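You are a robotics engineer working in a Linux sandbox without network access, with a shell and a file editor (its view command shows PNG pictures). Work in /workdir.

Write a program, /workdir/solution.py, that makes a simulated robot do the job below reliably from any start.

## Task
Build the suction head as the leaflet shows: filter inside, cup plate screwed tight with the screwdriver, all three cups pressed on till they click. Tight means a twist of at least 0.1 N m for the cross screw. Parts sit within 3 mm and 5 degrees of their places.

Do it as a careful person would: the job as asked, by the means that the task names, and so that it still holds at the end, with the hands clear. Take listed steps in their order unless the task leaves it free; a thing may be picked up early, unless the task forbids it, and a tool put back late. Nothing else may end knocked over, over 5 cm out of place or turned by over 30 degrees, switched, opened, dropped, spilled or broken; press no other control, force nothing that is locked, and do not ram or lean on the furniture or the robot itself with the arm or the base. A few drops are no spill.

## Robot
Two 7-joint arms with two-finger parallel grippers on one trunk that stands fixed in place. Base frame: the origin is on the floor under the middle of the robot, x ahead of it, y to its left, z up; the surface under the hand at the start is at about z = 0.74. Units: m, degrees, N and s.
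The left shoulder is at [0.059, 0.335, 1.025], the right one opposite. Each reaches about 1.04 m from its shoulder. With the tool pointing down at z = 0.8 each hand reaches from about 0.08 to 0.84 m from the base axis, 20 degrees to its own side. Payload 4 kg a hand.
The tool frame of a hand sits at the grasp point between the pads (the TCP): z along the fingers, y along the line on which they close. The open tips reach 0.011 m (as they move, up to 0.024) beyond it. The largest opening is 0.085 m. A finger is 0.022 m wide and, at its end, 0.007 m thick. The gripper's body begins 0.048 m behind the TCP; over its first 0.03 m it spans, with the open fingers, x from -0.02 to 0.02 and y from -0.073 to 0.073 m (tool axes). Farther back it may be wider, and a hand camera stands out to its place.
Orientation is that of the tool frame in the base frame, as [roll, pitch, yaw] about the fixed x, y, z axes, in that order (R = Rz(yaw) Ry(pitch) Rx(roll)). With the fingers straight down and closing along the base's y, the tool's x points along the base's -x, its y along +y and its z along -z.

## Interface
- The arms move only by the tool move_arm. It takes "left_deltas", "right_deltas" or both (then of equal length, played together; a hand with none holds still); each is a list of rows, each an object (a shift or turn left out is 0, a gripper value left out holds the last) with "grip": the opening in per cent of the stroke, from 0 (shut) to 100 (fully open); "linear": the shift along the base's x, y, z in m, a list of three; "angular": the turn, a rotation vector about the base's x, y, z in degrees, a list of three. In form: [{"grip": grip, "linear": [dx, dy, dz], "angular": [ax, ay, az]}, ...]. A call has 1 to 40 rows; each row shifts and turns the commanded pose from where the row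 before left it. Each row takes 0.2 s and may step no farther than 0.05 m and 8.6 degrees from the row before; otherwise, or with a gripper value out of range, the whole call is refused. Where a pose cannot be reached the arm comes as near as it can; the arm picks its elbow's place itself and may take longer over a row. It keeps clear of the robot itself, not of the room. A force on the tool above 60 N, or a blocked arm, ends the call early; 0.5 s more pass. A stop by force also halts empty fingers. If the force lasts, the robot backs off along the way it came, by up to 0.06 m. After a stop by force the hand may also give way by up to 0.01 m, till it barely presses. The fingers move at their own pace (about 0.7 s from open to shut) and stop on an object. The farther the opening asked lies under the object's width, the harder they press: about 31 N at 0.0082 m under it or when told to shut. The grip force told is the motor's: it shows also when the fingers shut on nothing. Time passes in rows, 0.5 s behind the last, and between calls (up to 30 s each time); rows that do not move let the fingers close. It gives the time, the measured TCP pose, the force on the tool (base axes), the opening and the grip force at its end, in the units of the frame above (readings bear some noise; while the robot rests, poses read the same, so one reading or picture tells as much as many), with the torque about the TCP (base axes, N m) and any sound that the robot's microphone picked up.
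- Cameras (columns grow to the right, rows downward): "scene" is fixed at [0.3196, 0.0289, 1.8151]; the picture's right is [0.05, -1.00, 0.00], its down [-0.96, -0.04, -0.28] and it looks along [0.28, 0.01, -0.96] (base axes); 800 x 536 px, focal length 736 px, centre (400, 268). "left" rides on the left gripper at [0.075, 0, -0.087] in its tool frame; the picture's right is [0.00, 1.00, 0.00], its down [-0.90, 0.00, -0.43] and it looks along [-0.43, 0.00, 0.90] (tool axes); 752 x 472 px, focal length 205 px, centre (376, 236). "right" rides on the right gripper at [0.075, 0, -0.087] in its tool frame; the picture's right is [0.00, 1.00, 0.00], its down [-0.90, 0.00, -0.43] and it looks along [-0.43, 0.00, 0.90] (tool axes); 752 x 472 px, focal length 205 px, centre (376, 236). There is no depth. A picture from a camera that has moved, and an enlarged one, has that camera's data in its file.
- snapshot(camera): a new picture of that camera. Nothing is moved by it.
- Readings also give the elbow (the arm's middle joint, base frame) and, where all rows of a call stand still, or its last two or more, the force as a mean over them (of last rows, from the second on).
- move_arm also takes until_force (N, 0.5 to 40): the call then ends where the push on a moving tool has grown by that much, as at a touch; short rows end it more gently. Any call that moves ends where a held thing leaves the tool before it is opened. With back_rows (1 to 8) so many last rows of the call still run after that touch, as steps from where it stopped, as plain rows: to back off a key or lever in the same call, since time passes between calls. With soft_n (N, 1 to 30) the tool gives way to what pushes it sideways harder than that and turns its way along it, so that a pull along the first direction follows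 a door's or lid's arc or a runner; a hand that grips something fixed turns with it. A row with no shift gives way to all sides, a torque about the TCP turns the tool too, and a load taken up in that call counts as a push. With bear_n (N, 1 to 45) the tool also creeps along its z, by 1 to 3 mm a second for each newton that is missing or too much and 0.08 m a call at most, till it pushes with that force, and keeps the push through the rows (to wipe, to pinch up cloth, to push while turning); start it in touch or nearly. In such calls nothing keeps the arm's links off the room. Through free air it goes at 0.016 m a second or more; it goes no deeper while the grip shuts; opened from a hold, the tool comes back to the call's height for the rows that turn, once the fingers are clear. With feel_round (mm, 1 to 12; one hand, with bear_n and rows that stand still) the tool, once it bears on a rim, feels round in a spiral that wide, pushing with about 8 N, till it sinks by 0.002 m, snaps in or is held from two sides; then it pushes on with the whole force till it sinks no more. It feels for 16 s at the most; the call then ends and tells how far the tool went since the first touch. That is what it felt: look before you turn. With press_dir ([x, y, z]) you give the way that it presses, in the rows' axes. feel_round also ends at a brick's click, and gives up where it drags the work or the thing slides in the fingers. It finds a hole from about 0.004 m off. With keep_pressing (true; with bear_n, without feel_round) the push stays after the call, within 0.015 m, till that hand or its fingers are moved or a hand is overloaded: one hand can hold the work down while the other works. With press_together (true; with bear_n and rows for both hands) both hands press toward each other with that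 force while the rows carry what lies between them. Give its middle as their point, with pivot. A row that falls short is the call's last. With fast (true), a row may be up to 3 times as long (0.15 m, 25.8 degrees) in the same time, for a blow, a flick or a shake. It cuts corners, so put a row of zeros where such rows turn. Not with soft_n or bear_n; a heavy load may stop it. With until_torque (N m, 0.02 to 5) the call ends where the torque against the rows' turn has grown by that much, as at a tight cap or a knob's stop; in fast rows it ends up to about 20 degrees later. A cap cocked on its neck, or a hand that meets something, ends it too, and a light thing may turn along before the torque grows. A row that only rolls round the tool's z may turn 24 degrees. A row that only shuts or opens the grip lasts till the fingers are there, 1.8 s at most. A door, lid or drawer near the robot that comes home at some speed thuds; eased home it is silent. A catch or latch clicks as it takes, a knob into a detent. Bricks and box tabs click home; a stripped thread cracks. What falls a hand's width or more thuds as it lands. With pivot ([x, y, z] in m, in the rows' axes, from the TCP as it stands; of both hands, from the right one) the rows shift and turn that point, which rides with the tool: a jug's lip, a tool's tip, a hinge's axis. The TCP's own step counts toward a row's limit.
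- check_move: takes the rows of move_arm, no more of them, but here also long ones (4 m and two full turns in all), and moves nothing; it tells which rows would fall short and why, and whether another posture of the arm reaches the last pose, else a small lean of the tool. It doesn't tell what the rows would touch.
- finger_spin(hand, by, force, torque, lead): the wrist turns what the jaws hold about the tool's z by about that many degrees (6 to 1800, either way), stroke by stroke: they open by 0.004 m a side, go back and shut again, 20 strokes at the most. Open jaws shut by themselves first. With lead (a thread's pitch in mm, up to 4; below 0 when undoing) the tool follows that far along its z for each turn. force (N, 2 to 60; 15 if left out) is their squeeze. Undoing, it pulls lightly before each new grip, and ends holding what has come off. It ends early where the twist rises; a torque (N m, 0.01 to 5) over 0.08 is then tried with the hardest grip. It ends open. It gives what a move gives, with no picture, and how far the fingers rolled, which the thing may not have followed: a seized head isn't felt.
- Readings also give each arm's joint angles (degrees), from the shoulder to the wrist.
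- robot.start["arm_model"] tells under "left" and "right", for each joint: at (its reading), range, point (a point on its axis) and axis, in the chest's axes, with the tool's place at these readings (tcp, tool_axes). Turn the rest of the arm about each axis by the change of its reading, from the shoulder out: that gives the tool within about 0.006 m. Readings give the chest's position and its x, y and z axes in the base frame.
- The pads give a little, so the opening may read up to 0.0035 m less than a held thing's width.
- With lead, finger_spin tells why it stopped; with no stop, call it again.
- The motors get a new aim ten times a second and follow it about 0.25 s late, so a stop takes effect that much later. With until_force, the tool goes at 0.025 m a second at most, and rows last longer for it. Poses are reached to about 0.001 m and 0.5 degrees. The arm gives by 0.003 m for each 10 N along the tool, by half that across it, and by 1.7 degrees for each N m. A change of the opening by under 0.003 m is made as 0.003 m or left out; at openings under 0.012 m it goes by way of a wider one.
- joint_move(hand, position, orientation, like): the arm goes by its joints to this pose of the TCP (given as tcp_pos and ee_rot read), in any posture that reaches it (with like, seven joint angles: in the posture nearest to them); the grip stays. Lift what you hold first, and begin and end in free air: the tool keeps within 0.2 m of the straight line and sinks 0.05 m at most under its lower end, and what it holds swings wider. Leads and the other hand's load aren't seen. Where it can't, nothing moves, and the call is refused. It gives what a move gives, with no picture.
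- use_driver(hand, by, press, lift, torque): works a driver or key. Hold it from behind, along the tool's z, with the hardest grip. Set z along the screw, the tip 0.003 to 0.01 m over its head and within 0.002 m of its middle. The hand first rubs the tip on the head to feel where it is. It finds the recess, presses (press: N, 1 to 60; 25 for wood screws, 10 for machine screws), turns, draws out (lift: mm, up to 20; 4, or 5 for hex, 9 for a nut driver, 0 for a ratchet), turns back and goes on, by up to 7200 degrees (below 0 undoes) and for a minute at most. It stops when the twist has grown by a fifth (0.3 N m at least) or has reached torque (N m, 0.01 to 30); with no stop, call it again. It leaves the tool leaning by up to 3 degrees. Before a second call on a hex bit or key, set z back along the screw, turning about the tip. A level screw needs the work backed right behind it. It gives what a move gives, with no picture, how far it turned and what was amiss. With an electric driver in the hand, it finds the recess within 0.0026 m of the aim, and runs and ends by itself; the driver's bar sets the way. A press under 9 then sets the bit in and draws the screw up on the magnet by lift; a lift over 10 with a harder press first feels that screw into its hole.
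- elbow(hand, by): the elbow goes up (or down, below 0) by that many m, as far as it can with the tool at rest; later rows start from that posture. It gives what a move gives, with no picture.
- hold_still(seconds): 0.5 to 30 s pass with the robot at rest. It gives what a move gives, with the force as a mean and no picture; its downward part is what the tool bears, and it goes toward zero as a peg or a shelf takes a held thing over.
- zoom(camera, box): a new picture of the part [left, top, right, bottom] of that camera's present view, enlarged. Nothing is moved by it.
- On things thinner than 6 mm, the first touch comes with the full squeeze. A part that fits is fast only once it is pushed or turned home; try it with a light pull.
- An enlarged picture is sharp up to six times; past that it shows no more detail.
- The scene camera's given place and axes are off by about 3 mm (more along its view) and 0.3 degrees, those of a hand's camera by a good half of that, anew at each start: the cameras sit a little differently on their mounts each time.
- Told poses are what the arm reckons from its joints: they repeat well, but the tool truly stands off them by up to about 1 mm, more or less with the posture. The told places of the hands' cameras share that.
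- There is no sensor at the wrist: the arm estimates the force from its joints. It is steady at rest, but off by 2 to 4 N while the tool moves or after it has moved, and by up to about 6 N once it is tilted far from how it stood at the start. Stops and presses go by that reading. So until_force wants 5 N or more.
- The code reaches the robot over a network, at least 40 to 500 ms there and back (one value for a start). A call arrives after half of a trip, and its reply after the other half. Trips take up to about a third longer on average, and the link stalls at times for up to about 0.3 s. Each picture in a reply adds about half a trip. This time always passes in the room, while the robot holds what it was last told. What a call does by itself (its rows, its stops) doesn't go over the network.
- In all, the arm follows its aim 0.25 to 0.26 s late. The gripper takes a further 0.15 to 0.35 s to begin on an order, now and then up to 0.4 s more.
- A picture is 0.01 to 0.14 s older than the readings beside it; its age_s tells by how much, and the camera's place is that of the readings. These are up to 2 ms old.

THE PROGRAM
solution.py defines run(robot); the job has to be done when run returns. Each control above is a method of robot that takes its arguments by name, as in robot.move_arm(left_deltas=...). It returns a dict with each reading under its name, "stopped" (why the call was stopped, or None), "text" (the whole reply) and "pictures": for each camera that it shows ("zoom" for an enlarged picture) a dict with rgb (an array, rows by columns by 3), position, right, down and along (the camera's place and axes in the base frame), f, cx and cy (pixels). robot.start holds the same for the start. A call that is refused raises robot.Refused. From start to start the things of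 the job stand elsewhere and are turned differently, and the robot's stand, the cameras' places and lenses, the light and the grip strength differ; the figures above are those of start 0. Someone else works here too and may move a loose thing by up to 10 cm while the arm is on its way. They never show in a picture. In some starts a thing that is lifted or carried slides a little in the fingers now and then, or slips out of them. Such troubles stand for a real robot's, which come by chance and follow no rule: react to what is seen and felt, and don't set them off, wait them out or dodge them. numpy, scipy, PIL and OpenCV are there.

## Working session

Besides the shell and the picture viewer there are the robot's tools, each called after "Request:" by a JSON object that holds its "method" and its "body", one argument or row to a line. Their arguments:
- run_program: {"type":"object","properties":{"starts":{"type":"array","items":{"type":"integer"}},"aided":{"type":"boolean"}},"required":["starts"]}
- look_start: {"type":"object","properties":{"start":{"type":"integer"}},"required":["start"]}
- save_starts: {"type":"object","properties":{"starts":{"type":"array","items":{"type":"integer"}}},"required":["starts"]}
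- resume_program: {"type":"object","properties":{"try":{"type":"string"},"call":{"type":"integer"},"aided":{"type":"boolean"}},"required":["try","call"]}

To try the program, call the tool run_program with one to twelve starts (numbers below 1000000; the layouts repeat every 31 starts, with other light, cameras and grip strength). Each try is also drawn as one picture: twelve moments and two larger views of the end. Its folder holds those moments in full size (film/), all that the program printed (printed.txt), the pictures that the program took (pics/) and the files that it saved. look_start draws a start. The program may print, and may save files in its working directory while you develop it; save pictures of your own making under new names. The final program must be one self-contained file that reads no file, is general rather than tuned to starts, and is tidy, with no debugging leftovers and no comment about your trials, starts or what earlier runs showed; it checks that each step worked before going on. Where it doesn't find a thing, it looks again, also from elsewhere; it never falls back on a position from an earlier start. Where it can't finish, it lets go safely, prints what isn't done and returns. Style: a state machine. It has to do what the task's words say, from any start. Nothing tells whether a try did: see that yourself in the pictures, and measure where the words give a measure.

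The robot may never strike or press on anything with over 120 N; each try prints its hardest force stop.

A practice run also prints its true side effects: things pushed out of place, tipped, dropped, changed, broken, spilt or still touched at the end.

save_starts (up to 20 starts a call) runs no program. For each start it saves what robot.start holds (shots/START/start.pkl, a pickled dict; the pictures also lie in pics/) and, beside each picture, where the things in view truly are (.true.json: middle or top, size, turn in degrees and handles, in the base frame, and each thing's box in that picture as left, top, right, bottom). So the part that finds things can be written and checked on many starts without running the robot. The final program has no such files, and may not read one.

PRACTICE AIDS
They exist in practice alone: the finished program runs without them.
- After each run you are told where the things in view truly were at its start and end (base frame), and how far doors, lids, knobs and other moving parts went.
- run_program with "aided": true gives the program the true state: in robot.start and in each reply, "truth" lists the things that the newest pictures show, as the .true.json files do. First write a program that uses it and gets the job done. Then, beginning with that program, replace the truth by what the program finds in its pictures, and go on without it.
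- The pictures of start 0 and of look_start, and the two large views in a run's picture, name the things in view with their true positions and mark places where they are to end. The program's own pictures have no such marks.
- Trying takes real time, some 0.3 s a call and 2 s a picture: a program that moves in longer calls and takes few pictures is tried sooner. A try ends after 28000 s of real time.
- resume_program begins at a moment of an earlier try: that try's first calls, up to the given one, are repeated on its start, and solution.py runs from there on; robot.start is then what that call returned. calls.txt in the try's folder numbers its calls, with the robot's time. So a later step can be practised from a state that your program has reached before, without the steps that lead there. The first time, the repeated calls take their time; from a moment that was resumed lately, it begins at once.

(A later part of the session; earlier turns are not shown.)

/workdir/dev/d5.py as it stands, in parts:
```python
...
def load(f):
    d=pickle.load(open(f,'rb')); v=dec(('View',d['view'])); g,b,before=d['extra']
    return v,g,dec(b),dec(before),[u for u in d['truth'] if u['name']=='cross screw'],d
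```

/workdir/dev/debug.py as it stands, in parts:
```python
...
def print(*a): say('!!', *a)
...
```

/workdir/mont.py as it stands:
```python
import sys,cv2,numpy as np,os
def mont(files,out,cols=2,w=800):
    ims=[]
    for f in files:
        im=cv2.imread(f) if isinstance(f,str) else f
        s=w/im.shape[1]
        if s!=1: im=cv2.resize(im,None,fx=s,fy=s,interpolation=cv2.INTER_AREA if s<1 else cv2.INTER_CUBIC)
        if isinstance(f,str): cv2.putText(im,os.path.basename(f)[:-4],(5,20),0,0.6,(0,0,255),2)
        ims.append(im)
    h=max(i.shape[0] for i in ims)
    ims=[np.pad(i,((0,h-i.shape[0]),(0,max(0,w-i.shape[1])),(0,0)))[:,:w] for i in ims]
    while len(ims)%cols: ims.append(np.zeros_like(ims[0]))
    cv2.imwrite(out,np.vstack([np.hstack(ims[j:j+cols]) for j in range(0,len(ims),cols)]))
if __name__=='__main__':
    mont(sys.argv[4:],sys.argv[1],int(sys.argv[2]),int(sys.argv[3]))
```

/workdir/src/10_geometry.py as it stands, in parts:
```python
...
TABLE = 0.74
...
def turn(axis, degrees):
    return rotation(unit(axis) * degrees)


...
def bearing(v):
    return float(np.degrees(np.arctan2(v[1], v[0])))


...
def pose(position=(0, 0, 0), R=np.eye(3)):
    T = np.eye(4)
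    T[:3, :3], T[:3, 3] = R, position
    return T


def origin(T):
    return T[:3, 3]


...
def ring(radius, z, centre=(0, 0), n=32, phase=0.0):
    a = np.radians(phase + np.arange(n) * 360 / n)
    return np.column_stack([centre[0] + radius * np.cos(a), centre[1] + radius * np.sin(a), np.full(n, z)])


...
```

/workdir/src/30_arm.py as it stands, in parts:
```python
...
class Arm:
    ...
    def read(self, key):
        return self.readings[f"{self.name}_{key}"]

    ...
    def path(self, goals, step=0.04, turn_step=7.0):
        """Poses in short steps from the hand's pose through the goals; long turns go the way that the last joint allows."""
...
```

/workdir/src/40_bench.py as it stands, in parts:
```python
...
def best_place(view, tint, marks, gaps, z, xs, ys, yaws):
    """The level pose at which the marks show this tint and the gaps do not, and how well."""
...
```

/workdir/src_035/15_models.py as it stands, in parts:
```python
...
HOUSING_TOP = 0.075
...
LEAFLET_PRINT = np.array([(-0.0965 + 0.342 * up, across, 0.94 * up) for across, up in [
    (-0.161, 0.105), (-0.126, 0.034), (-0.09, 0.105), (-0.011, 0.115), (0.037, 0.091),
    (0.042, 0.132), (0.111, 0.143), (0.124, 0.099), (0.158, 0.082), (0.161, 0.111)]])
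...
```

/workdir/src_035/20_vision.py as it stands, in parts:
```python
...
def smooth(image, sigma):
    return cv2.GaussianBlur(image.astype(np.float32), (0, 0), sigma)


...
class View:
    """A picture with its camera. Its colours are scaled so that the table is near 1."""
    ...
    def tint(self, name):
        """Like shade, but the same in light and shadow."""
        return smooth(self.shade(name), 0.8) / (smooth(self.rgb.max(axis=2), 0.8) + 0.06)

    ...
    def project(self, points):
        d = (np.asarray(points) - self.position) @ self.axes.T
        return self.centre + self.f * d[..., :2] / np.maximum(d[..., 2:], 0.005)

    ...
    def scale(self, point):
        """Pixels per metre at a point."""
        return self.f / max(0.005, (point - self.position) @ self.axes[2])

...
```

View /workdir/v/a.png

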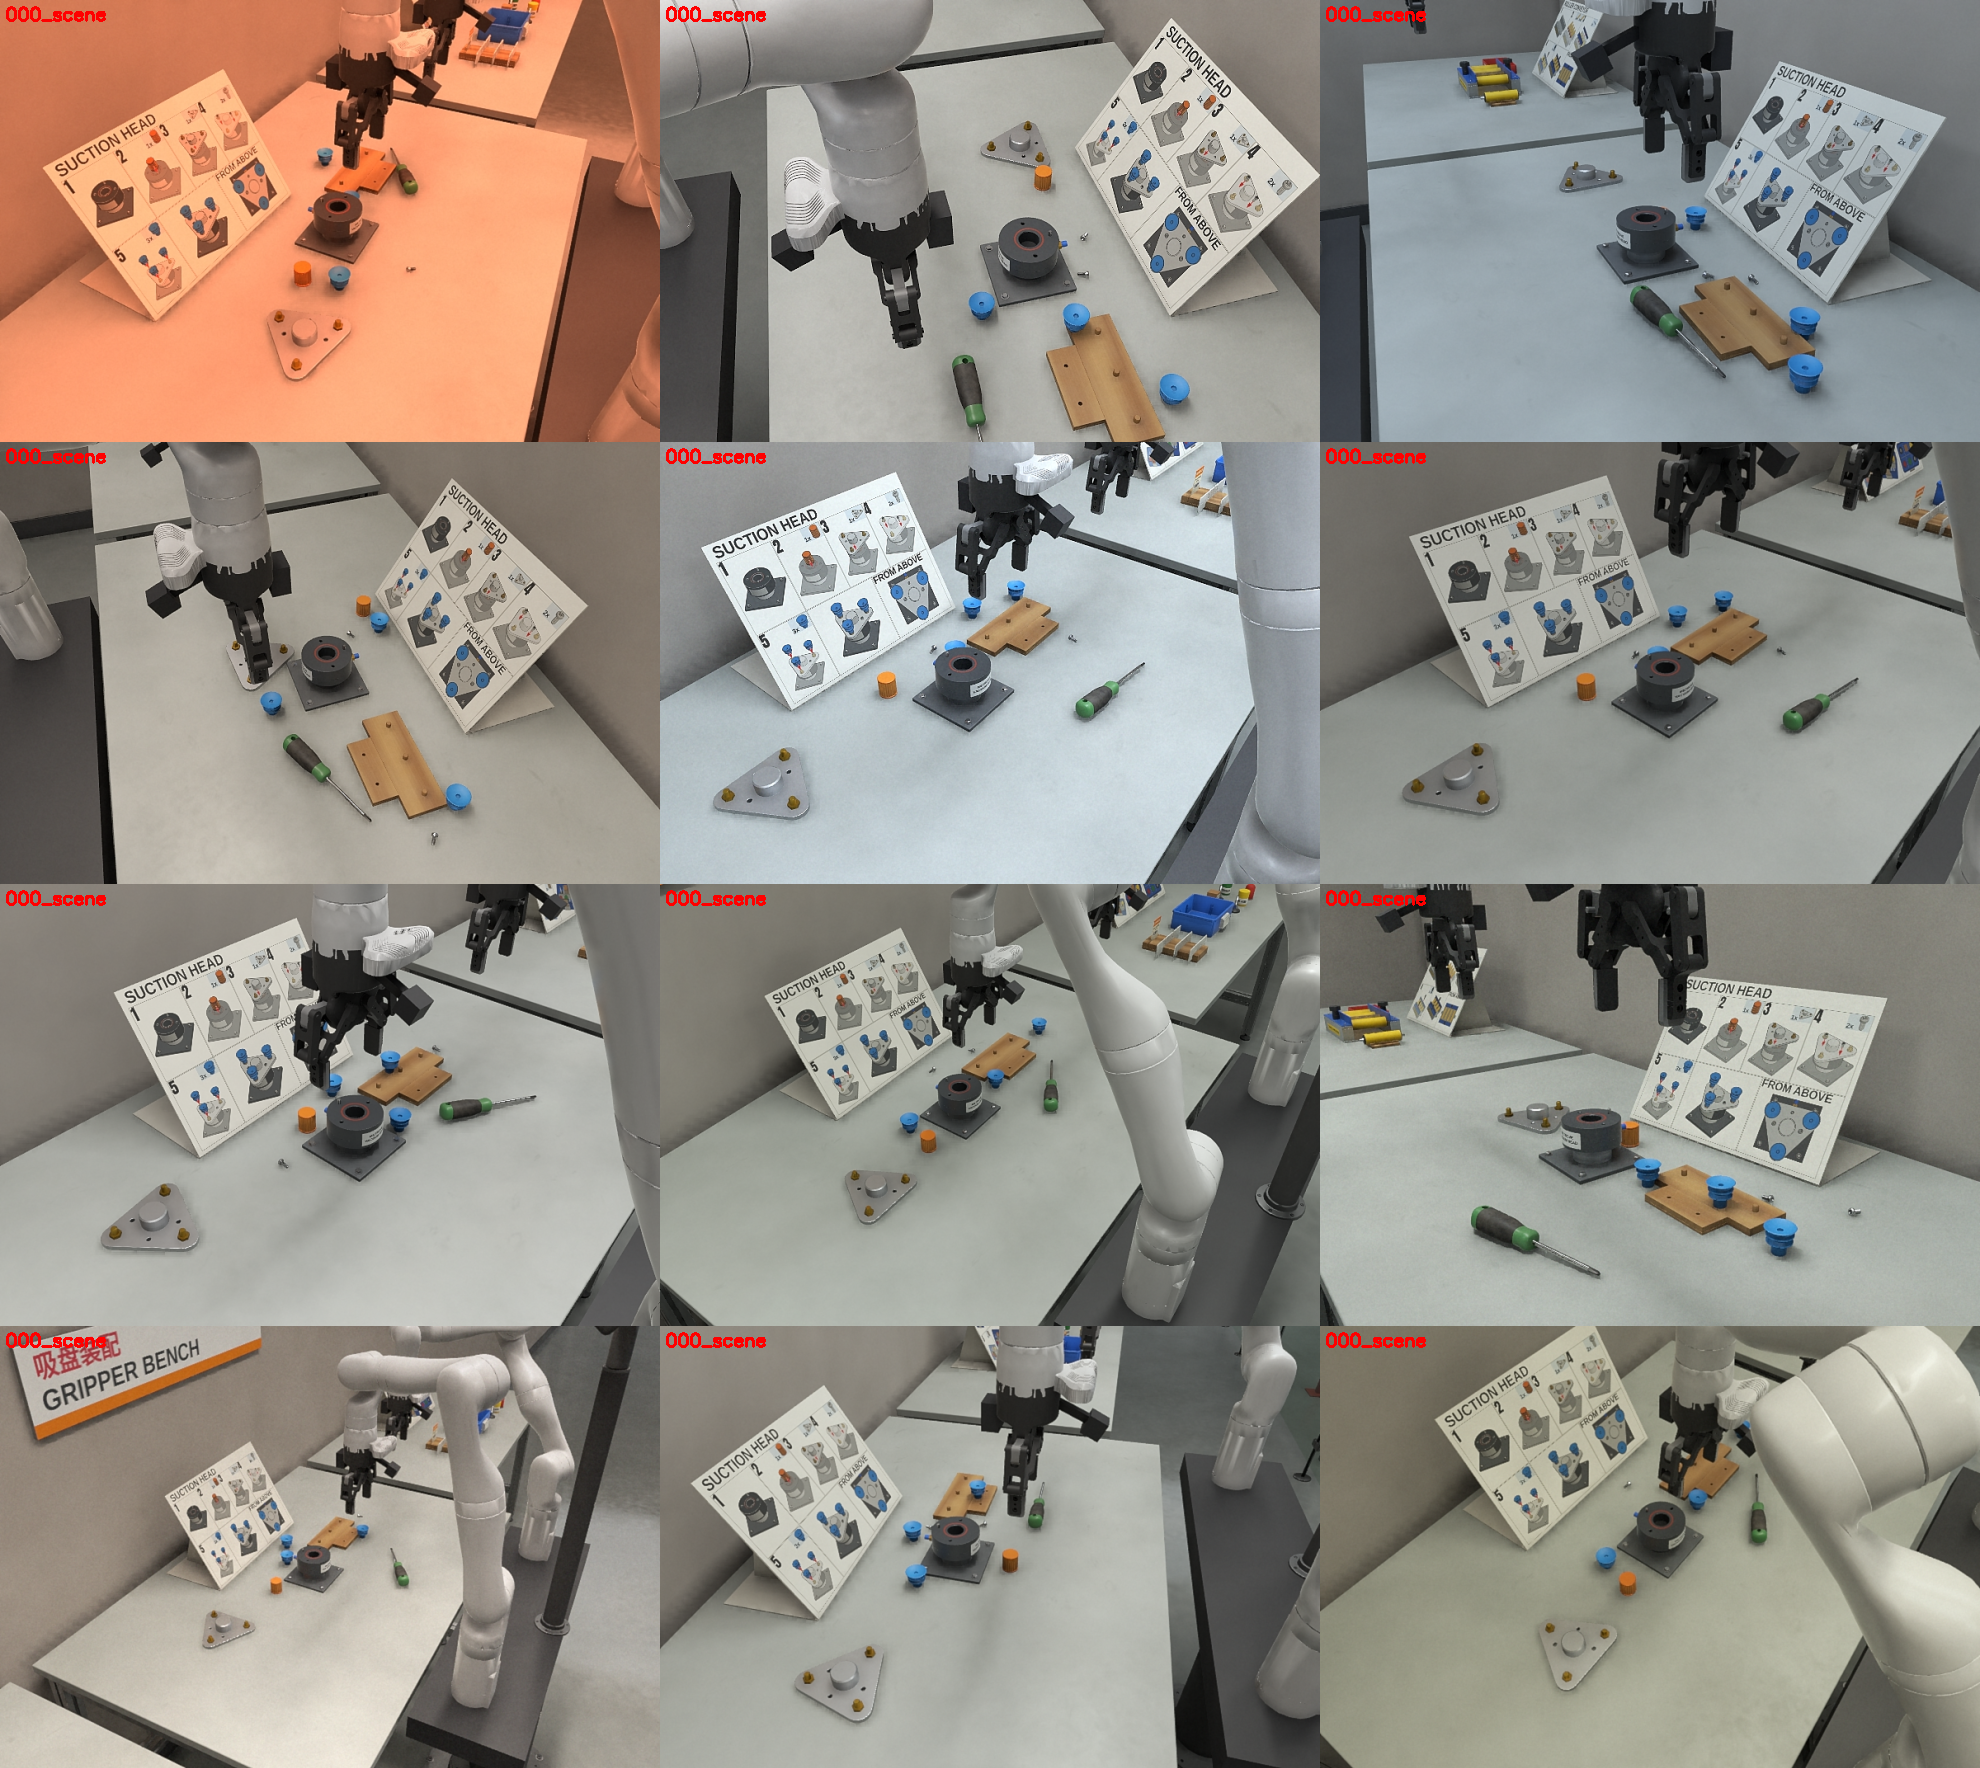

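```bash
cd /workdir; cat dev/lib.py; python3 -c "
import json
d=json.load(open('shots/131/pics/000_scene.true.json'))
for u in (d if isinstance(d,list) else d['things']): print(u)
"
cat > dev/d11.py <<'E'
exec(open('/workdir/dev/lib.py').read())
import pickle,json,sys
for n in [int(a) for a in sys.argv[1:]]:
    s=pickle.load(open(f'/workdir/shots/{n}/start.pkl','rb')); pic=s['pictures']['scene']
    tr=json.load(open(f'/workdir/shots/{n}/pics/000_scene.true.json'))
    tr=tr if isinstance(tr,list) else tr['things']
    v=View(pic,np.ones(3)); c=v.project(np.array([0.5,0.05,TABLE])); r=0.15*v.scale(np.array([0.5,0.05,TABLE]))
    u0,v0=int(c[0]),int(c[1]); crop=v.rgb[max(0,int(v0-r)):int(v0+r),max(0,int(u0-1.5*r)):int(u0+1.5*r)]
    v=View(pic,np.median(crop.reshape(-1,3),axis=0))
    H,m=best_place(v, "red", ring(0.0222, 0, n=16), np.vstack([ring(r, 0, n=8) for r in (0.015, 0.029)]),
                          TABLE + HOUSING_TOP, np.arange(0.35, 0.8, 0.0015), np.arange(-0.35, 0.45, 0.0015), [0])
    L,ml=best_place(v, "blue", LEAFLET_PRINT, LEAFLET_PRINT + 0.025 * Y, TABLE,
                          np.arange(0.7, 1.1, 0.004), np.arange(-0.4, 0.55, 0.004), np.arange(-24, 25, 3))
    th=[u for u in tr if 'housing' in u['name']]; tl=[u for u in tr if 'leaflet' in u['name']]
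    print(n,n%31,'H',origin(H)[:2].round(4),'%.2f'%m,[u['centre'] for u in th],'L',origin(L)[:2].round(3),round(bearing(L[:3,0])),'%.2f'%ml,[(u['centre'],u.get('yaw')) for u in tl])
E
python3 dev/d11.py 6 37 47 16 51 20 62 0 64 2 67 98 5 69 131 7 110 17 130 167 12 168 13
```

```text
import glob,pickle,sys,time,json,os
sys.path.insert(0,'/workdir')
from mont import mont
for _f in sorted(glob.glob('/workdir/src/*.py')): exec(compile(open(_f).read(),_f,'exec'))
np.set_printoptions(precision=4,suppress=True,linewidth=200)
def logs():
    for f in sorted(glob.glob('/workdir/runs/0[12]*/log.pkl'),key=lambda f:int(f.split('start')[1].split('/')[0])):
        yield int(f.split('start')[1].split('/')[0]),pickle.load(open(f,'rb'))
def whites(log):
    w={}
    for l in log:
        if l['tag']=='fingers': w[l['cam']]=np.median(l['pic']['rgb'][:250,250:500].reshape(-1,3),0)
        if l['tag']=='tile' and 'scene' not in w: w['scene']=np.median(l['pic']['rgb'].reshape(-1,3),0)
    return w
def draw(view,items,ctr=None,half=None,k=1):
    im=np.clip(view.rgb*150,0,255).astype(np.uint8)[...,::-1].copy()
    off=np.zeros(2)
    if ctr is not None:
        c=view.project(ctr); h=int(half*view.scale(ctr)); off=np.round(c)-h
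        im=cv2.warpAffine(im,np.array([[1,0,-off[0]],[0,1,-off[1]]],float),(2*h,2*h)); k=k/(2*h)
    if k!=1: im=cv2.resize(im,None,fx=k,fy=k,interpolation=cv2.INTER_CUBIC)
    for solids in items:
        p,n=view.outline(solids,count=90)
        for u in (view.project(p)-off+0.5)*k-0.5: cv2.circle(im,(int(u[0]*8),int(u[1]*8)),5,(0,0,255),-1,cv2.LINE_AA,3)
    return im
{'name': 'air filter', 'centre': [0.741, 0.11, 0.759], 'size': [0.032, 0.032, 0.038], 'yaw': -128.0, 'tilt': 0, 'foot_top_z': [0.74, 0.778], 'box': [365, 288, 387, 320]}
{'name': 'cup plate', 'centre': [0.663, 0.331, 0.755], 'size': [0.143, 0.13, 0.03], 'yaw': -134.0, 'tilt': 0, 'foot_top_z': [0.74, 0.77], 'box': [215, 263, 303, 304]}
{'name': 'cross screw', 'centre': [0.831, -0.282, 0.744], 'size': [0.011, 0.011, 0.018], 'yaw': -63.0, 'tilt': 78, 'foot_top_z': [0.736, 0.753], 'box': [640, 393, 656, 402]}
{'name': 'cross screw', 'centre': [0.768, -0.181, 0.744], 'size': [0.011, 0.011, 0.018], 'yaw': 140.0, 'tilt': 78, 'foot_top_z': [0.736, 0.753], 'box': [535, 377, 551, 387]}
{'name': 'suction cup', 'centre': [0.665, -0.038, 0.758], 'size': [0.04, 0.038, 0.036], 'yaw': -143.0, 'tilt': 0, 'foot_top_z': [0.74, 0.776], 'box': [381, 333, 414, 369]}
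{'name': 'suction cup', 'centre': [0.676, -0.281, 0.758], 'size': [0.04, 0.038, 0.036], 'yaw': 154.0, 'tilt': 0, 'foot_top_z': [0.74, 0.776], 'box': [538, 405, 579, 452]}
{'name': 'suction cup', 'centre': [0.689, -0.167, 0.77], 'size': [0.04, 0.038, 0.036], 'yaw': -178.0, 'tilt': 0, 'foot_top_z': [0.752, 0.788], 'box': [468, 353, 504, 394]}
{'name': 'cross screwdriver', 'centre': [0.447, -0.095, 0.755], 'size': [0.204, 0.034, 0.031], 'yaw': -72.0, 'tilt': 0, 'foot_top_z': [0.74, 0.771], 'handles': [[0.429, -0.041, 0.755]], 'box': [183, 389, 340, 475]}
6 6 H [0.599  0.1435] 0.75 [] L [0.9   0.124] 0 0.78 []
37 6 H [0.5705 0.2545] 0.11 [] L [0.904 0.116] 0 0.79 []
47 16 H [0.5945 0.0895] 0.30 [] L [0.856 0.232] -3 0.64 [([0.861, 0.216, 0.873], -93.0)]
16 16 H [0.6005 0.0895] 0.79 [] L [0.864 0.212] -3 0.80 [([0.861, 0.217, 0.873], -93.0)]
51 20 H [0.644  0.0925] 0.78 [] L [0.928 0.144] 0 0.78 []
20 20 H [0.6455 0.0865] 0.79 [] L [0.928 0.148] 0 0.80 []
62 0 H [0.602  0.0895] 0.62 [] L [0.888 0.04 ] -3 0.65 []
0 0 H [0.5945 0.085 ] 0.79 [] L [0.892 0.056] -3 0.80 []
64 2 H [0.5975 0.034 ] 0.74 [] L [0.888 0.024] 0 0.73 []
2 2 H [0.599  0.0385] 0.78 [] L [0.892 0.044] 0 0.80 []
67 5 H [0.6035 0.187 ] 0.74 [] L [0.896 0.196] -3 0.79 []
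98 5 H [0.6005 0.184 ] 0.75 [] L [0.892 0.196] -3 0.79 []
5 5 H [0.6005 0.1885] 0.78 [] L [0.9   0.192] -3 0.80 []
69 7 H [0.6515 0.0865] 0.70 [] L [0.936 0.028] 6 0.76 []
131 7 H [0.6545 0.0985] 0.47 [] L [ 0.916 -0.004] 3 0.74 []
7 7 H [0.6485 0.0865] 0.79 [] L [0.936 0.016] 6 0.80 []
110 17 H [0.6005 0.0805] 0.74 [] L [0.868 0.088] 0 0.63 []
17 17 H [0.599 0.091] 0.79 [] L [0.88  0.084] 3 0.80 []
130 6 H [0.5975 0.1345] 0.61 [] L [0.896 0.12 ] 0 0.77 []
167 12 H [0.6005 0.0955] 0.29 [] L [0.892 0.096] 0 0.58 []
12 12 H [0.6005 0.088 ] 0.74 [] L [0.9   0.072] 3 0.80 [([0.896, 0.07, 0.873], -89.0)]
168 13 H [0.656  0.1345] 0.62 [] L [0.944 0.168] 0 0.75 []
13 13 H [0.647  0.1375] 0.76 [] L [0.936 0.156] 0 0.80 []
```

```bash
cd /workdir; ls runs | tail -30 | tr '\n' ' '; ls runs/036_start62/pics | head -30; cat runs/036_start62/pics/$(ls runs/036_start62/pics | grep json | sed -n 8p); du -sh runs; df -h /workdir | tail -1
```

```text
034_start12 034_start13 034_start14 034_start15 034_start16 034_start17 034_start18 034_start19 034_start20 034_start9 035_start31 035_start32 035_start33 035_start34 035_start35 035_start36 035_start37 035_start38 035_start39 035_start42 035_start47 035_start50 036_start62 036_start63 036_start64 036_start65 036_start67 036_start69 036_start70 036_start78 000_left.json
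000_left.png
000_right.json
000_right.png
000_scene.json
000_scene.png
001_left.json
001_left.png
002_right.json
002_right.png
003_scene.json
003_scene.png
009_zoom.json
009_zoom.png
013_zoom.json
013_zoom.png
016_zoom.json
016_zoom.png
021_scene.json
021_scene.png
027_zoom.json
027_zoom.png
030_zoom.json
030_zoom.png
034_zoom.json
034_zoom.png
039_scene.json
039_scene.png
041_scene.json
041_scene.png
{"position": [0.2948, 0.2924, 0.9473], "right": [-0.4996, 0.8663, -0.0009], "down": [0.7823, 0.4515, 0.4292], "along": [0.3722, 0.2137, -0.9033], "f": 524.3, "cx": 374.0, "cy": 94.0, "age_s": 0.024}44G	runs
/dev/vda        252G   47G   36G  57% /
```

```bash
cd /workdir; cat > dev/d12.py <<'E'
exec(open('/workdir/dev/lib.py').read())
import re,collections
ref=collections.defaultdict(list)
for f in glob.glob('/workdir/shots/*/pics/*.true.json'):
    n=int(f.split('/')[3]); tr=json.load(open(f)); tr=tr if isinstance(tr,list) else tr['things']
    for u in tr:
        if 'leaflet' in u['name']: ref[n%31].append((u['centre'],u['yaw']))
print({k:v[0] for k,v in sorted(ref.items())})
seen=set()
for f in sorted(glob.glob('/workdir/runs/03[3-6]*/pics/*_left.json')):
    n=int(re.search(r'start(\d+)',f)[1]); d=json.load(open(f)); p=np.array(d['position'])
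    key=(n,tuple(p.round(2)))
    if key in seen or p[0]<0.4 or int(os.path.basename(f).split('_')[0])<5: continue
    seen.add(key)
    d['rgb']=cv2.imread(f[:-4]+'png')[...,::-1]
    v=View(d,np.median(d['rgb'][300:,250:500].reshape(-1,3),axis=0))
    L,ml=best_place(v, "blue", LEAFLET_PRINT, LEAFLET_PRINT + 0.025 * Y, TABLE,
                          np.arange(0.7, 1.1, 0.004), np.arange(-0.4, 0.55, 0.004), np.arange(-24, 25, 3))
    print(f[14:],p.round(2),round(bearing(d['along'])),'L',origin(L)[:2].round(3),round(bearing(L[:3,0])),'%.2f'%ml,ref[n%31][:1])
E
python3 dev/d12.py | head -70
```

```text
{8: ([0.902, -0.011, 0.873], -88.0), 9: ([0.875, 0.134, 0.873], -85.0), 11: ([0.896, 0.106, 0.873], -92.0), 12: ([0.896, 0.07, 0.873], -89.0), 14: ([0.867, 0.199, 0.873], -88.0), 16: ([0.861, 0.216, 0.873], -93.0), 17: ([0.875, 0.082, 0.873], -89.0), 18: ([0.882, 0.128, 0.873], -93.0), 19: ([0.886, 0.187, 0.873], -94.0)}
034_start19/pics/1049_left.json [0.67 0.28 1.04] 170 L [0.716 0.156] -12 0.20 [([0.886, 0.187, 0.873], -94.0)]
035_start31/pics/1133_left.json [0.67 0.18 1.04] 169 L [ 0.76  -0.048] 9 0.21 []
035_start31/pics/1380_left.json [0.68 0.18 1.04] 171 L [ 0.76  -0.048] 9 0.22 []
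035_start36/pics/1103_left.json [0.67 0.28 1.04] 170 L [0.768 0.112] 21 0.21 []
035_start36/pics/1969_left.json [0.68 0.28 1.04] 170 L [0.768 0.112] 21 0.21 []
035_start36/pics/741_left.json [0.67 0.27 1.04] 170 L [0.768 0.112] 21 0.21 []
035_start38/pics/1141_left.json [0.72 0.18 1.04] 170 L [ 0.712 -0.036] 21 0.17 []
035_start47/pics/082_left.json [0.68 0.18 1.04] 170 L [0.72  0.108] -15 0.20 [([0.861, 0.216, 0.873], -93.0)]
035_start47/pics/1031_left.json [0.67 0.18 1.04] 169 L [0.768 0.008] 21 0.19 [([0.861, 0.216, 0.873], -93.0)]
036_start62/pics/076_left.json [0.6  0.28 0.92] -90 L [0.868 0.116] 21 0.32 []
036_start62/pics/1028_left.json [0.45 0.14 0.92] 29 L [0.856 0.08 ] 9 0.16 []
036_start62/pics/1040_left.json [0.67 0.18 1.04] 170 L [ 0.756 -0.008] -6 0.21 []
036_start62/pics/1122_left.json [0.6  0.29 0.92] -90 L [0.868 0.116] 21 0.32 []
036_start62/pics/510_left.json [0.44 0.14 0.92] 29 L [0.86  0.084] 9 0.17 []
036_start63/pics/1076_left.json [0.65 0.34 0.92] -90 L [0.904 0.252] 15 0.27 []
036_start63/pics/1105_left.json [0.49 0.19 0.92] 30 L [0.836 0.236] 24 0.18 []
036_start63/pics/1161_left.json [0.72 0.23 1.04] 170 L [0.8  0.12] 15 0.22 []
036_start63/pics/357_left.json [0.65 0.33 0.92] -90 L [0.912 0.244] 12 0.33 []
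036_start63/pics/510_left.json [0.43 0.3  1.04] 30 L [0.932 0.22 ] 3 0.49 []
036_start64/pics/1153_left.json [0.6  0.23 0.92] -90 L [0.868 0.068] 9 0.25 []
036_start64/pics/1188_left.json [0.44 0.09 0.92] 30 L [0.848 0.06 ] 12 0.24 []
036_start64/pics/1229_left.json [0.67 0.13 1.04] 170 L [ 0.74  -0.104] 21 0.18 []
036_start64/pics/626_left.json [0.6  0.24 0.92] -90 L [0.868 0.068] 9 0.25 []
036_start65/pics/1028_left.json [0.65 0.33 0.92] -90 L [0.936 0.056] -9 0.21 []
036_start65/pics/1053_left.json [0.49 0.19 0.92] 30 L [0.88  0.208] 21 0.17 []
036_start65/pics/1089_left.json [0.72 0.23 1.04] 170 L [ 0.736 -0.064] 6 0.15 []
036_start65/pics/710_left.json [0.5  0.19 0.92] 30 L [0.88  0.208] 21 0.18 []
036_start67/pics/092_left.json [0.6  0.39 0.92] -91 L [0.88  0.212] 0 0.24 []
036_start67/pics/1184_left.json [0.6  0.38 0.92] -89 L [0.852 0.064] -18 0.23 []
036_start67/pics/1214_left.json [0.44 0.24 0.92] 31 L [0.844 0.208] 12 0.24 []
036_start67/pics/1250_left.json [0.67 0.28 1.04] 170 L [0.8   0.028] 21 0.23 []
036_start67/pics/255_left.json [0.45 0.24 0.92] 31 L [0.868 0.2  ] -3 0.17 []
036_start69/pics/1180_left.json [0.65 0.28 0.92] -90 L [0.892 0.024] -6 0.26 []
036_start69/pics/1209_left.json [0.49 0.14 0.92] 30 L [0.76  0.092] -3 0.26 []
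036_start69/pics/1257_left.json [0.72 0.18 1.04] 171 L [ 0.752 -0.1  ] 9 0.22 []
036_start69/pics/1359_left.json [0.44 0.25 1.04] 29 L [0.92  0.032] 6 0.41 []
036_start69/pics/784_left.json [0.65 0.29 0.92] -90 L [0.944 0.048] 15 0.34 []
036_start70/pics/362_left.json [0.6  0.18 0.92] -90 L [0.896 0.   ] -3 0.24 [([0.902, -0.011, 0.873], -88.0)]
036_start70/pics/390_left.json [0.44 0.04 0.92] 30 L [ 0.876 -0.004] 3 0.25 [([0.902, -0.011, 0.873], -88.0)]
036_start70/pics/423_left.json [0.67 0.08 1.04] 170 L [ 0.748 -0.072] 18 0.14 [([0.902, -0.011, 0.873], -88.0)]
036_start78/pics/1047_left.json [0.6  0.28 0.92] -90 L [0.804 0.256] 15 0.25 [([0.861, 0.216, 0.873], -93.0)]
036_start78/pics/1075_left.json [0.45 0.14 0.92] 30 L [ 0.704 -0.08 ] 24 0.16 [([0.861, 0.216, 0.873], -93.0)]
036_start78/pics/1111_left.json [0.67 0.18 1.04] 170 L [0.796 0.12 ] -6 0.22 [([0.861, 0.216, 0.873], -93.0)]
036_start78/pics/203_left.json [0.6  0.29 0.92] -90 L [0.832 0.236] 9 0.32 [([0.861, 0.216, 0.873], -93.0)]
```

```bash
cd /workdir; python3 mont.py v/a.png 2 752 runs/036_start62/pics/076_left.png runs/036_start63/pics/510_left.png shots/131/pics/000_left.png shots/131/pics/000_right.png runs/036_start62/pics/1028_left.png runs/036_start62/pics/1040_left.png
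```

```text
(no output)
```

View /workdir/v/a.png

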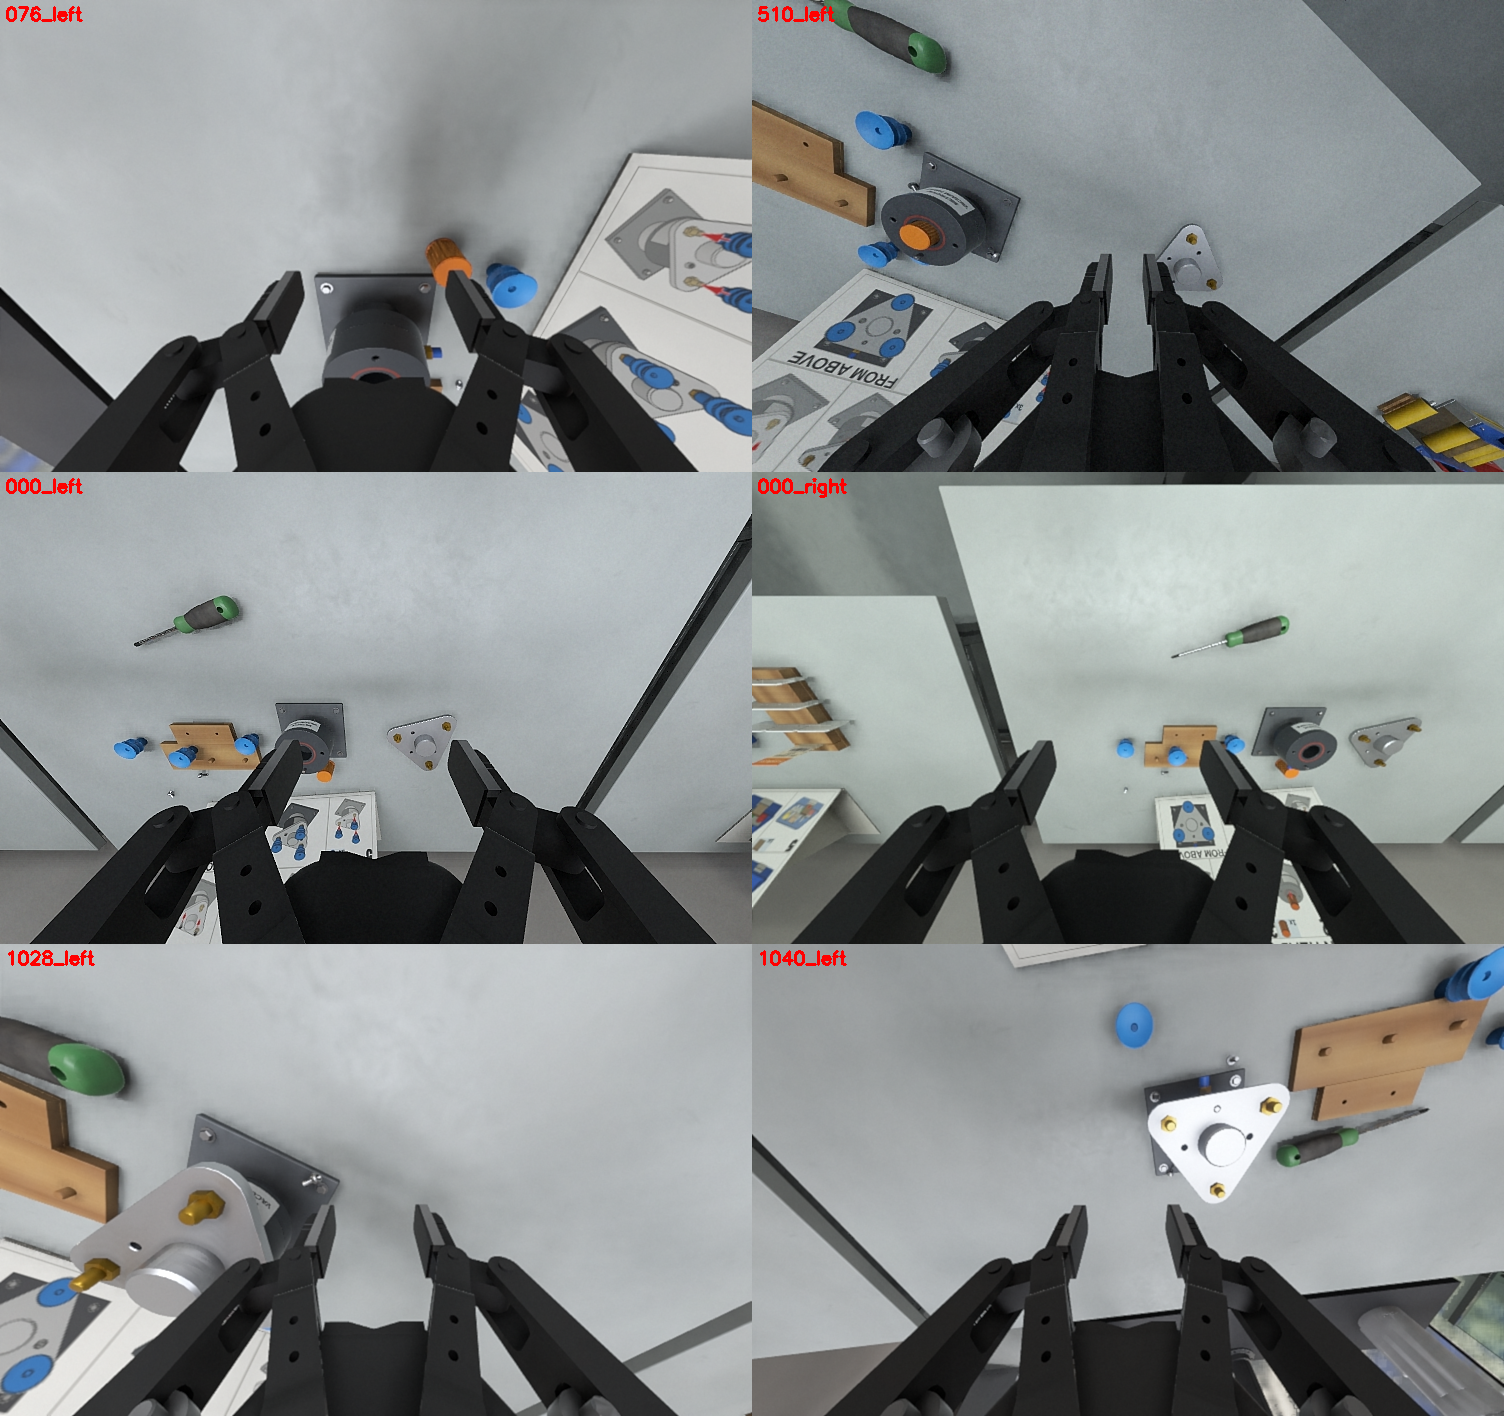

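```bash
cd /workdir; cat > dev/d11.py <<'E'
exec(open('/workdir/dev/lib.py').read())
import pickle,json,sys
HY={0:(.60,.09),1:(.65,.14),2:(.60,.04),3:(.65,.14),4:(.65,.09),5:(.60,.19),6:(.60,.14),7:(.65,.09),8:(.60,-.01),9:(.60,.04),10:(.65,.04),11:(.6,.09),12:(.6,.09),13:(.65,.14),14:(.6,.14),15:(.65,.04),16:(.6,.09),17:(.6,.09),18:(.6,.09),19:(.6,.19),20:(.65,.09)}
def best_place2(view, tint, marks, gaps, z, xs, ys, yaws, blur):
    image, best = smooth(np.clip(view.tint(tint), 0, 0.8), blur*view.scale(np.array([xs.mean(),ys.mean(),z]))), (pose(), -1.0)
    grid = np.stack([*np.meshgrid(xs, ys), np.full((len(ys), len(xs)), z)], axis=-1)
    def mean_at(points):
        pixels = [view.project(grid + p).astype(np.float32) for p in points]
        return np.mean([cv2.remap(image, uv[..., 0], uv[..., 1], cv2.INTER_LINEAR) for uv in pixels], axis=0)
    for yaw in yaws:
        match = mean_at(marks @ turn(Z, yaw).T) - mean_at(gaps @ turn(Z, yaw).T)
        if match.max() > best[1]:
            best = pose(grid[np.unravel_index(match.argmax(), match.shape)], turn(Z, yaw)), float(match.max())
    return best
for n in [int(a) for a in sys.argv[1:]]:
    s=pickle.load(open(f'/workdir/shots/{n}/start.pkl','rb')); pic=s['pictures']['scene']
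    v=View(pic,np.ones(3)); c=v.project(np.array([0.5,0.05,TABLE])); r=0.15*v.scale(np.array([0.5,0.05,TABLE]))
    u0,v0=int(c[0]),int(c[1]); crop=v.rgb[max(0,int(v0-r)):int(v0+r),max(0,int(u0-1.5*r)):int(u0+1.5*r)]
    v=View(pic,np.median(crop.reshape(-1,3),axis=0))
    H,m=best_place(v, "red", ring(0.0222, 0, n=16), np.vstack([ring(r, 0, n=8) for r in (0.015, 0.029)]),
                          TABLE + HOUSING_TOP, np.arange(0.35, 0.8, 0.0015), np.arange(-0.35, 0.45, 0.0015), [0])
    err=np.array(HY[n%31])-origin(H)[:2]
    out=''
    for blur in (0.0001,0.003,0.005,0.008):
        L,ml=best_place2(v, "blue", LEAFLET_PRINT, LEAFLET_PRINT + 0.025 * Y, TABLE,
                          np.arange(0.7, 1.1, 0.003), np.arange(-0.4, 0.55, 0.003), np.arange(-24, 25, 2),blur)
        out+=' | %s %3d %.2f'%(((origin(L)[:2]+err)*1000).round(),round(bearing(L[:3,0])),ml)
    print('%3d %2d'%(n,n%31),'err',(err*1000).round(),'%.2f'%m,out)
E
python3 dev/d11.py 6 130 47 16 78 51 20 62 0 31 64 2 67 98 5 69 131 7 38 110 17 167 12 168 13
```

```text
  6  6 err [ 1. -4.] 0.75  | [902. 122.]   0 0.79 | [902. 124.]   2 0.71 | [902. 124.]   2 0.58 | [902. 128.]   2 0.37
130  6 err [2. 5.] 0.61  | [898. 128.]   0 0.79 | [898. 128.]   0 0.69 | [894. 130.]   0 0.56 | [898. 130.]   0 0.35
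 47 16 err [5. 0.] 0.30  | [858. 231.]  -4 0.65 | [861. 234.]  -2 0.57 | [861. 234.]  -2 0.46 | [858. 234.]  -4 0.30
 16 16 err [-1.  0.] 0.79  | [867. 216.]  -2 0.80 | [861. 213.]  -4 0.75 | [861. 213.]  -4 0.63 | [861. 213.]  -4 0.41
 78 16 err [-7.  0.] 0.79  | [861. 213.]  -4 0.80 | [861. 213.]  -4 0.74 | [861. 213.]  -4 0.61 | [861. 213.]  -4 0.40
 51 20 err [ 6. -3.] 0.78  | [934. 144.]   0 0.78 | [931. 141.]   0 0.65 | [931. 141.]   0 0.50 | [934. 144.]   0 0.30
 20 20 err [4. 3.] 0.79  | [936. 153.]   2 0.80 | [930. 150.]   0 0.76 | [930. 150.]   0 0.65 | [930. 150.]   0 0.43
 62  0 err [-2.  0.] 0.62  | [884.  35.]  -4 0.73 | [881.  32.]  -4 0.57 | [881.  32.]  -4 0.43 | [881.  35.]  -4 0.25
  0  0 err [5. 5.] 0.79  | [894.  61.]  -4 0.80 | [894.  58.]  -4 0.76 | [894.  58.]  -4 0.66 | [894.  58.]  -4 0.45
 31  0 err [-1.  9.] 0.76  | [888.  59.]  -4 0.80 | [894.  59.]  -2 0.75 | [894.  59.]  -2 0.62 | [891.  59.]  -4 0.41
 64  2 err [2. 6.] 0.74  | [886.  26.]  -2 0.75 | [886.  23.]  -2 0.63 | [886.  26.]  -2 0.50 | [888.  29.]  -2 0.32
  2  2 err [1. 1.] 0.78  | [893.  46.]   0 0.80 | [893.  46.]   0 0.76 | [893.  46.]   0 0.66 | [893.  46.]   0 0.45
 67  5 err [-4.  3.] 0.74  | [898. 200.]  -2 0.79 | [894. 200.]  -2 0.76 | [892. 203.]  -2 0.64 | [892. 203.]  -2 0.44
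 98  5 err [-1.  6.] 0.75  | [891. 200.]  -2 0.79 | [888. 203.]  -2 0.75 | [888. 203.]  -2 0.63 | [888. 206.]  -2 0.42
  5  5 err [-1.  1.] 0.78  | [900. 193.]  -2 0.79 | [900. 190.]  -2 0.76 | [900. 190.]  -2 0.65 | [900. 190.]  -2 0.43
 69  7 err [-2.  3.] 0.70  | [936.  29.]   6 0.77 | [932.  32.]   6 0.67 | [932.  32.]   6 0.53 | [932.  32.]   6 0.32
131  7 err [-5. -9.] 0.47  | [914. -13.]   4 0.76 | [914. -13.]   4 0.64 | [914. -13.]   4 0.50 | [911. -13.]   4 0.33
  7  7 err [1. 3.] 0.79  | [938.  20.]   6 0.80 | [935.  17.]   6 0.75 | [935.  17.]   6 0.64 | [935.  17.]   6 0.42
 38  7 err [-8.  2.] 0.55  | [936.  22.]   6 0.64 | [936.  22.]   6 0.62 | [936.  19.]   6 0.55 | [932.  22.]   6 0.38
110 17 err [-1.  9.] 0.74  | [864.  98.]   0 0.63 | [864.  98.]   0 0.55 | [870. 102.]   2 0.43 | [870. 102.]   2 0.27
 17 17 err [ 1. -1.] 0.79  | [881.  85.]   2 0.80 | [878.  82.]   2 0.76 | [878.  82.]   2 0.65 | [878.  82.]   2 0.43
167 12 err [-1. -6.] 0.29  | [891.  92.]   2 0.62 | [891.  96.]   2 0.53 | [891.  96.]   2 0.40 | [891.  96.]   2 0.23
 12 12 err [-1.  2.] 0.74  | [894.  70.]   0 0.80 | [897.  70.]   2 0.76 | [897.  70.]   2 0.65 | [897.  70.]   2 0.44
168 13 err [-6.  5.] 0.62  | [937. 176.]   0 0.74 | [937. 176.]   0 0.63 | [937. 179.]   2 0.49 | [937. 182.]   2 0.31
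 13 13 err [3. 2.] 0.76  | [940. 161.]   0 0.80 | [937. 158.]   0 0.76 | [940. 158.]   0 0.64 | [940. 158.]   0 0.44
```

```bash
cd /workdir; python3 - <<'E'
s=open('dev/d11.py').read()
s=s.replace("for blur in (0.0001,0.003,0.005,0.008):","for dz in (-0.006,-0.009,-0.012):\n        blur=0.002; P=LEAFLET_PRINT+[-0.5*dz,0,dz]").replace('"blue", LEAFLET_PRINT, LEAFLET_PRINT + 0.025 * Y','"blue", P, P + 0.025 * Y')
open('dev/d11.py','w').write(s)
E
python3 dev/d11.py 6 130 47 16 78 51 20 62 0 31 64 2 67 98 5 69 131 7 38 110 17 167 12 168 13
```

```text
  6  6 err [ 1. -4.] 0.75  | [902. 118.]   0 0.76 | [902. 118.]   0 0.76 | [905. 115.]   0 0.76
130  6 err [2. 5.] 0.61  | [900. 122.]   0 0.74 | [904. 118.]   0 0.74 | [906. 115.]   0 0.72
 47 16 err [5. 0.] 0.30  | [861. 228.]  -4 0.60 | [861. 225.]  -4 0.62 | [864. 222.]  -4 0.60
 16 16 err [-1.  0.] 0.79  | [861. 216.]  -4 0.78 | [867. 219.]  -2 0.78 | [861. 219.]  -4 0.78
 78 16 err [-7.  0.] 0.79  | [861. 216.]  -4 0.78 | [861. 216.]  -4 0.78 | [861. 219.]  -4 0.78
 51 20 err [ 6. -3.] 0.78  | [931. 144.]   0 0.72 | [934. 150.]   0 0.72 | [937. 156.]   2 0.72
 20 20 err [4. 3.] 0.79  | [936. 153.]   2 0.79 | [936. 156.]   2 0.79 | [936. 156.]   2 0.79
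 62  0 err [-2.  0.] 0.62  | [887.  47.]  -4 0.67 | [890.  53.]  -4 0.67 | [893.  59.]  -4 0.66
  0  0 err [5. 5.] 0.79  | [894.  61.]  -4 0.79 | [894.  61.]  -4 0.79 | [894.  61.]  -4 0.79
 31  0 err [-1.  9.] 0.76  | [894.  62.]  -2 0.78 | [894.  62.]  -2 0.78 | [894.  62.]  -2 0.78
 64  2 err [2. 6.] 0.74  | [886.  29.]  -2 0.70 | [892.  38.]   0 0.71 | [892.  41.]   0 0.72
  2  2 err [1. 1.] 0.78  | [893.  46.]   0 0.79 | [893.  46.]   0 0.79 | [893.  46.]   0 0.79
 67  5 err [-4.  3.] 0.74  | [894. 194.]  -4 0.78 | [898. 191.]  -4 0.78 | [900. 188.]  -4 0.77
 98  5 err [-1.  6.] 0.75  | [894. 197.]  -2 0.77 | [897. 194.]  -2 0.77 | [894. 191.]  -4 0.76
  5  5 err [-1.  1.] 0.78  | [900. 193.]  -2 0.78 | [900. 193.]  -2 0.78 | [900. 193.]  -2 0.78
 69  7 err [-2.  3.] 0.70  | [936.  26.]   6 0.73 | [936.  23.]   6 0.71 | [936.  23.]   6 0.71
131  7 err [-5. -9.] 0.47  | [920.  -1.]   4 0.74 | [929.   8.]   6 0.75 | [935.  17.]   6 0.75
  7  7 err [1. 3.] 0.79  | [935.  20.]   6 0.78 | [935.  20.]   6 0.79 | [935.  20.]   6 0.79
 38  7 err [-8.  2.] 0.55  | [936.  22.]   6 0.63 | [936.  22.]   6 0.63 | [936.  19.]   6 0.63
110 17 err [-1.  9.] 0.74  | [870.  92.]   0 0.59 | [870.  92.]   0 0.59 | [870.  90.]   0 0.59
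 17 17 err [ 1. -1.] 0.79  | [878.  85.]   2 0.79 | [878.  85.]   2 0.79 | [878.  85.]   2 0.78
167 12 err [-1. -6.] 0.29  | [894.  86.]   2 0.58 | [897.  80.]   2 0.57 | [897.  77.]   2 0.57
 12 12 err [-1.  2.] 0.74  | [897.  73.]   2 0.78 | [897.  73.]   2 0.78 | [897.  73.]   2 0.78
168 13 err [-6.  5.] 0.62  | [937. 170.]   0 0.68 | [940. 167.]   0 0.68 | [940. 164.]   0 0.68
 13 13 err [3. 2.] 0.76  | [943. 161.]   2 0.78 | [943. 164.]   2 0.78 | [943. 164.]   2 0.78
```

```bash
cd /workdir; for r in 036_start62 036_start64 036_start67 036_start69 035_start47 033_start6; do echo $r $(ls runs/$r/pics | grep '_scene.png' | head -6); done; ls runs | grep 'start6$'; python3 mont.py v/a.png 3 660 $(for r in 036_start62 036_start64 036_start67 036_start69 035_start47; do ls runs/$r/pics/*_scene.png | sed -n '3p;7p'; done)
```

```text
036_start62 000_scene.png 003_scene.png 021_scene.png 039_scene.png 041_scene.png 043_scene.png
036_start64 000_scene.png 003_scene.png 021_scene.png 039_scene.png 041_scene.png 057_scene.png
036_start67 000_scene.png 003_scene.png 021_scene.png 023_scene.png 041_scene.png 043_scene.png
036_start69 000_scene.png 003_scene.png 021_scene.png 023_scene.png 041_scene.png 043_scene.png
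035_start47 000_scene.png 003_scene.png 021_scene.png 023_scene.png 041_scene.png 043_scene.png
033_start6
020_start6
029_start6
030_start6ls: cannot access 'runs/033_start6/pics': No such file or directory
```

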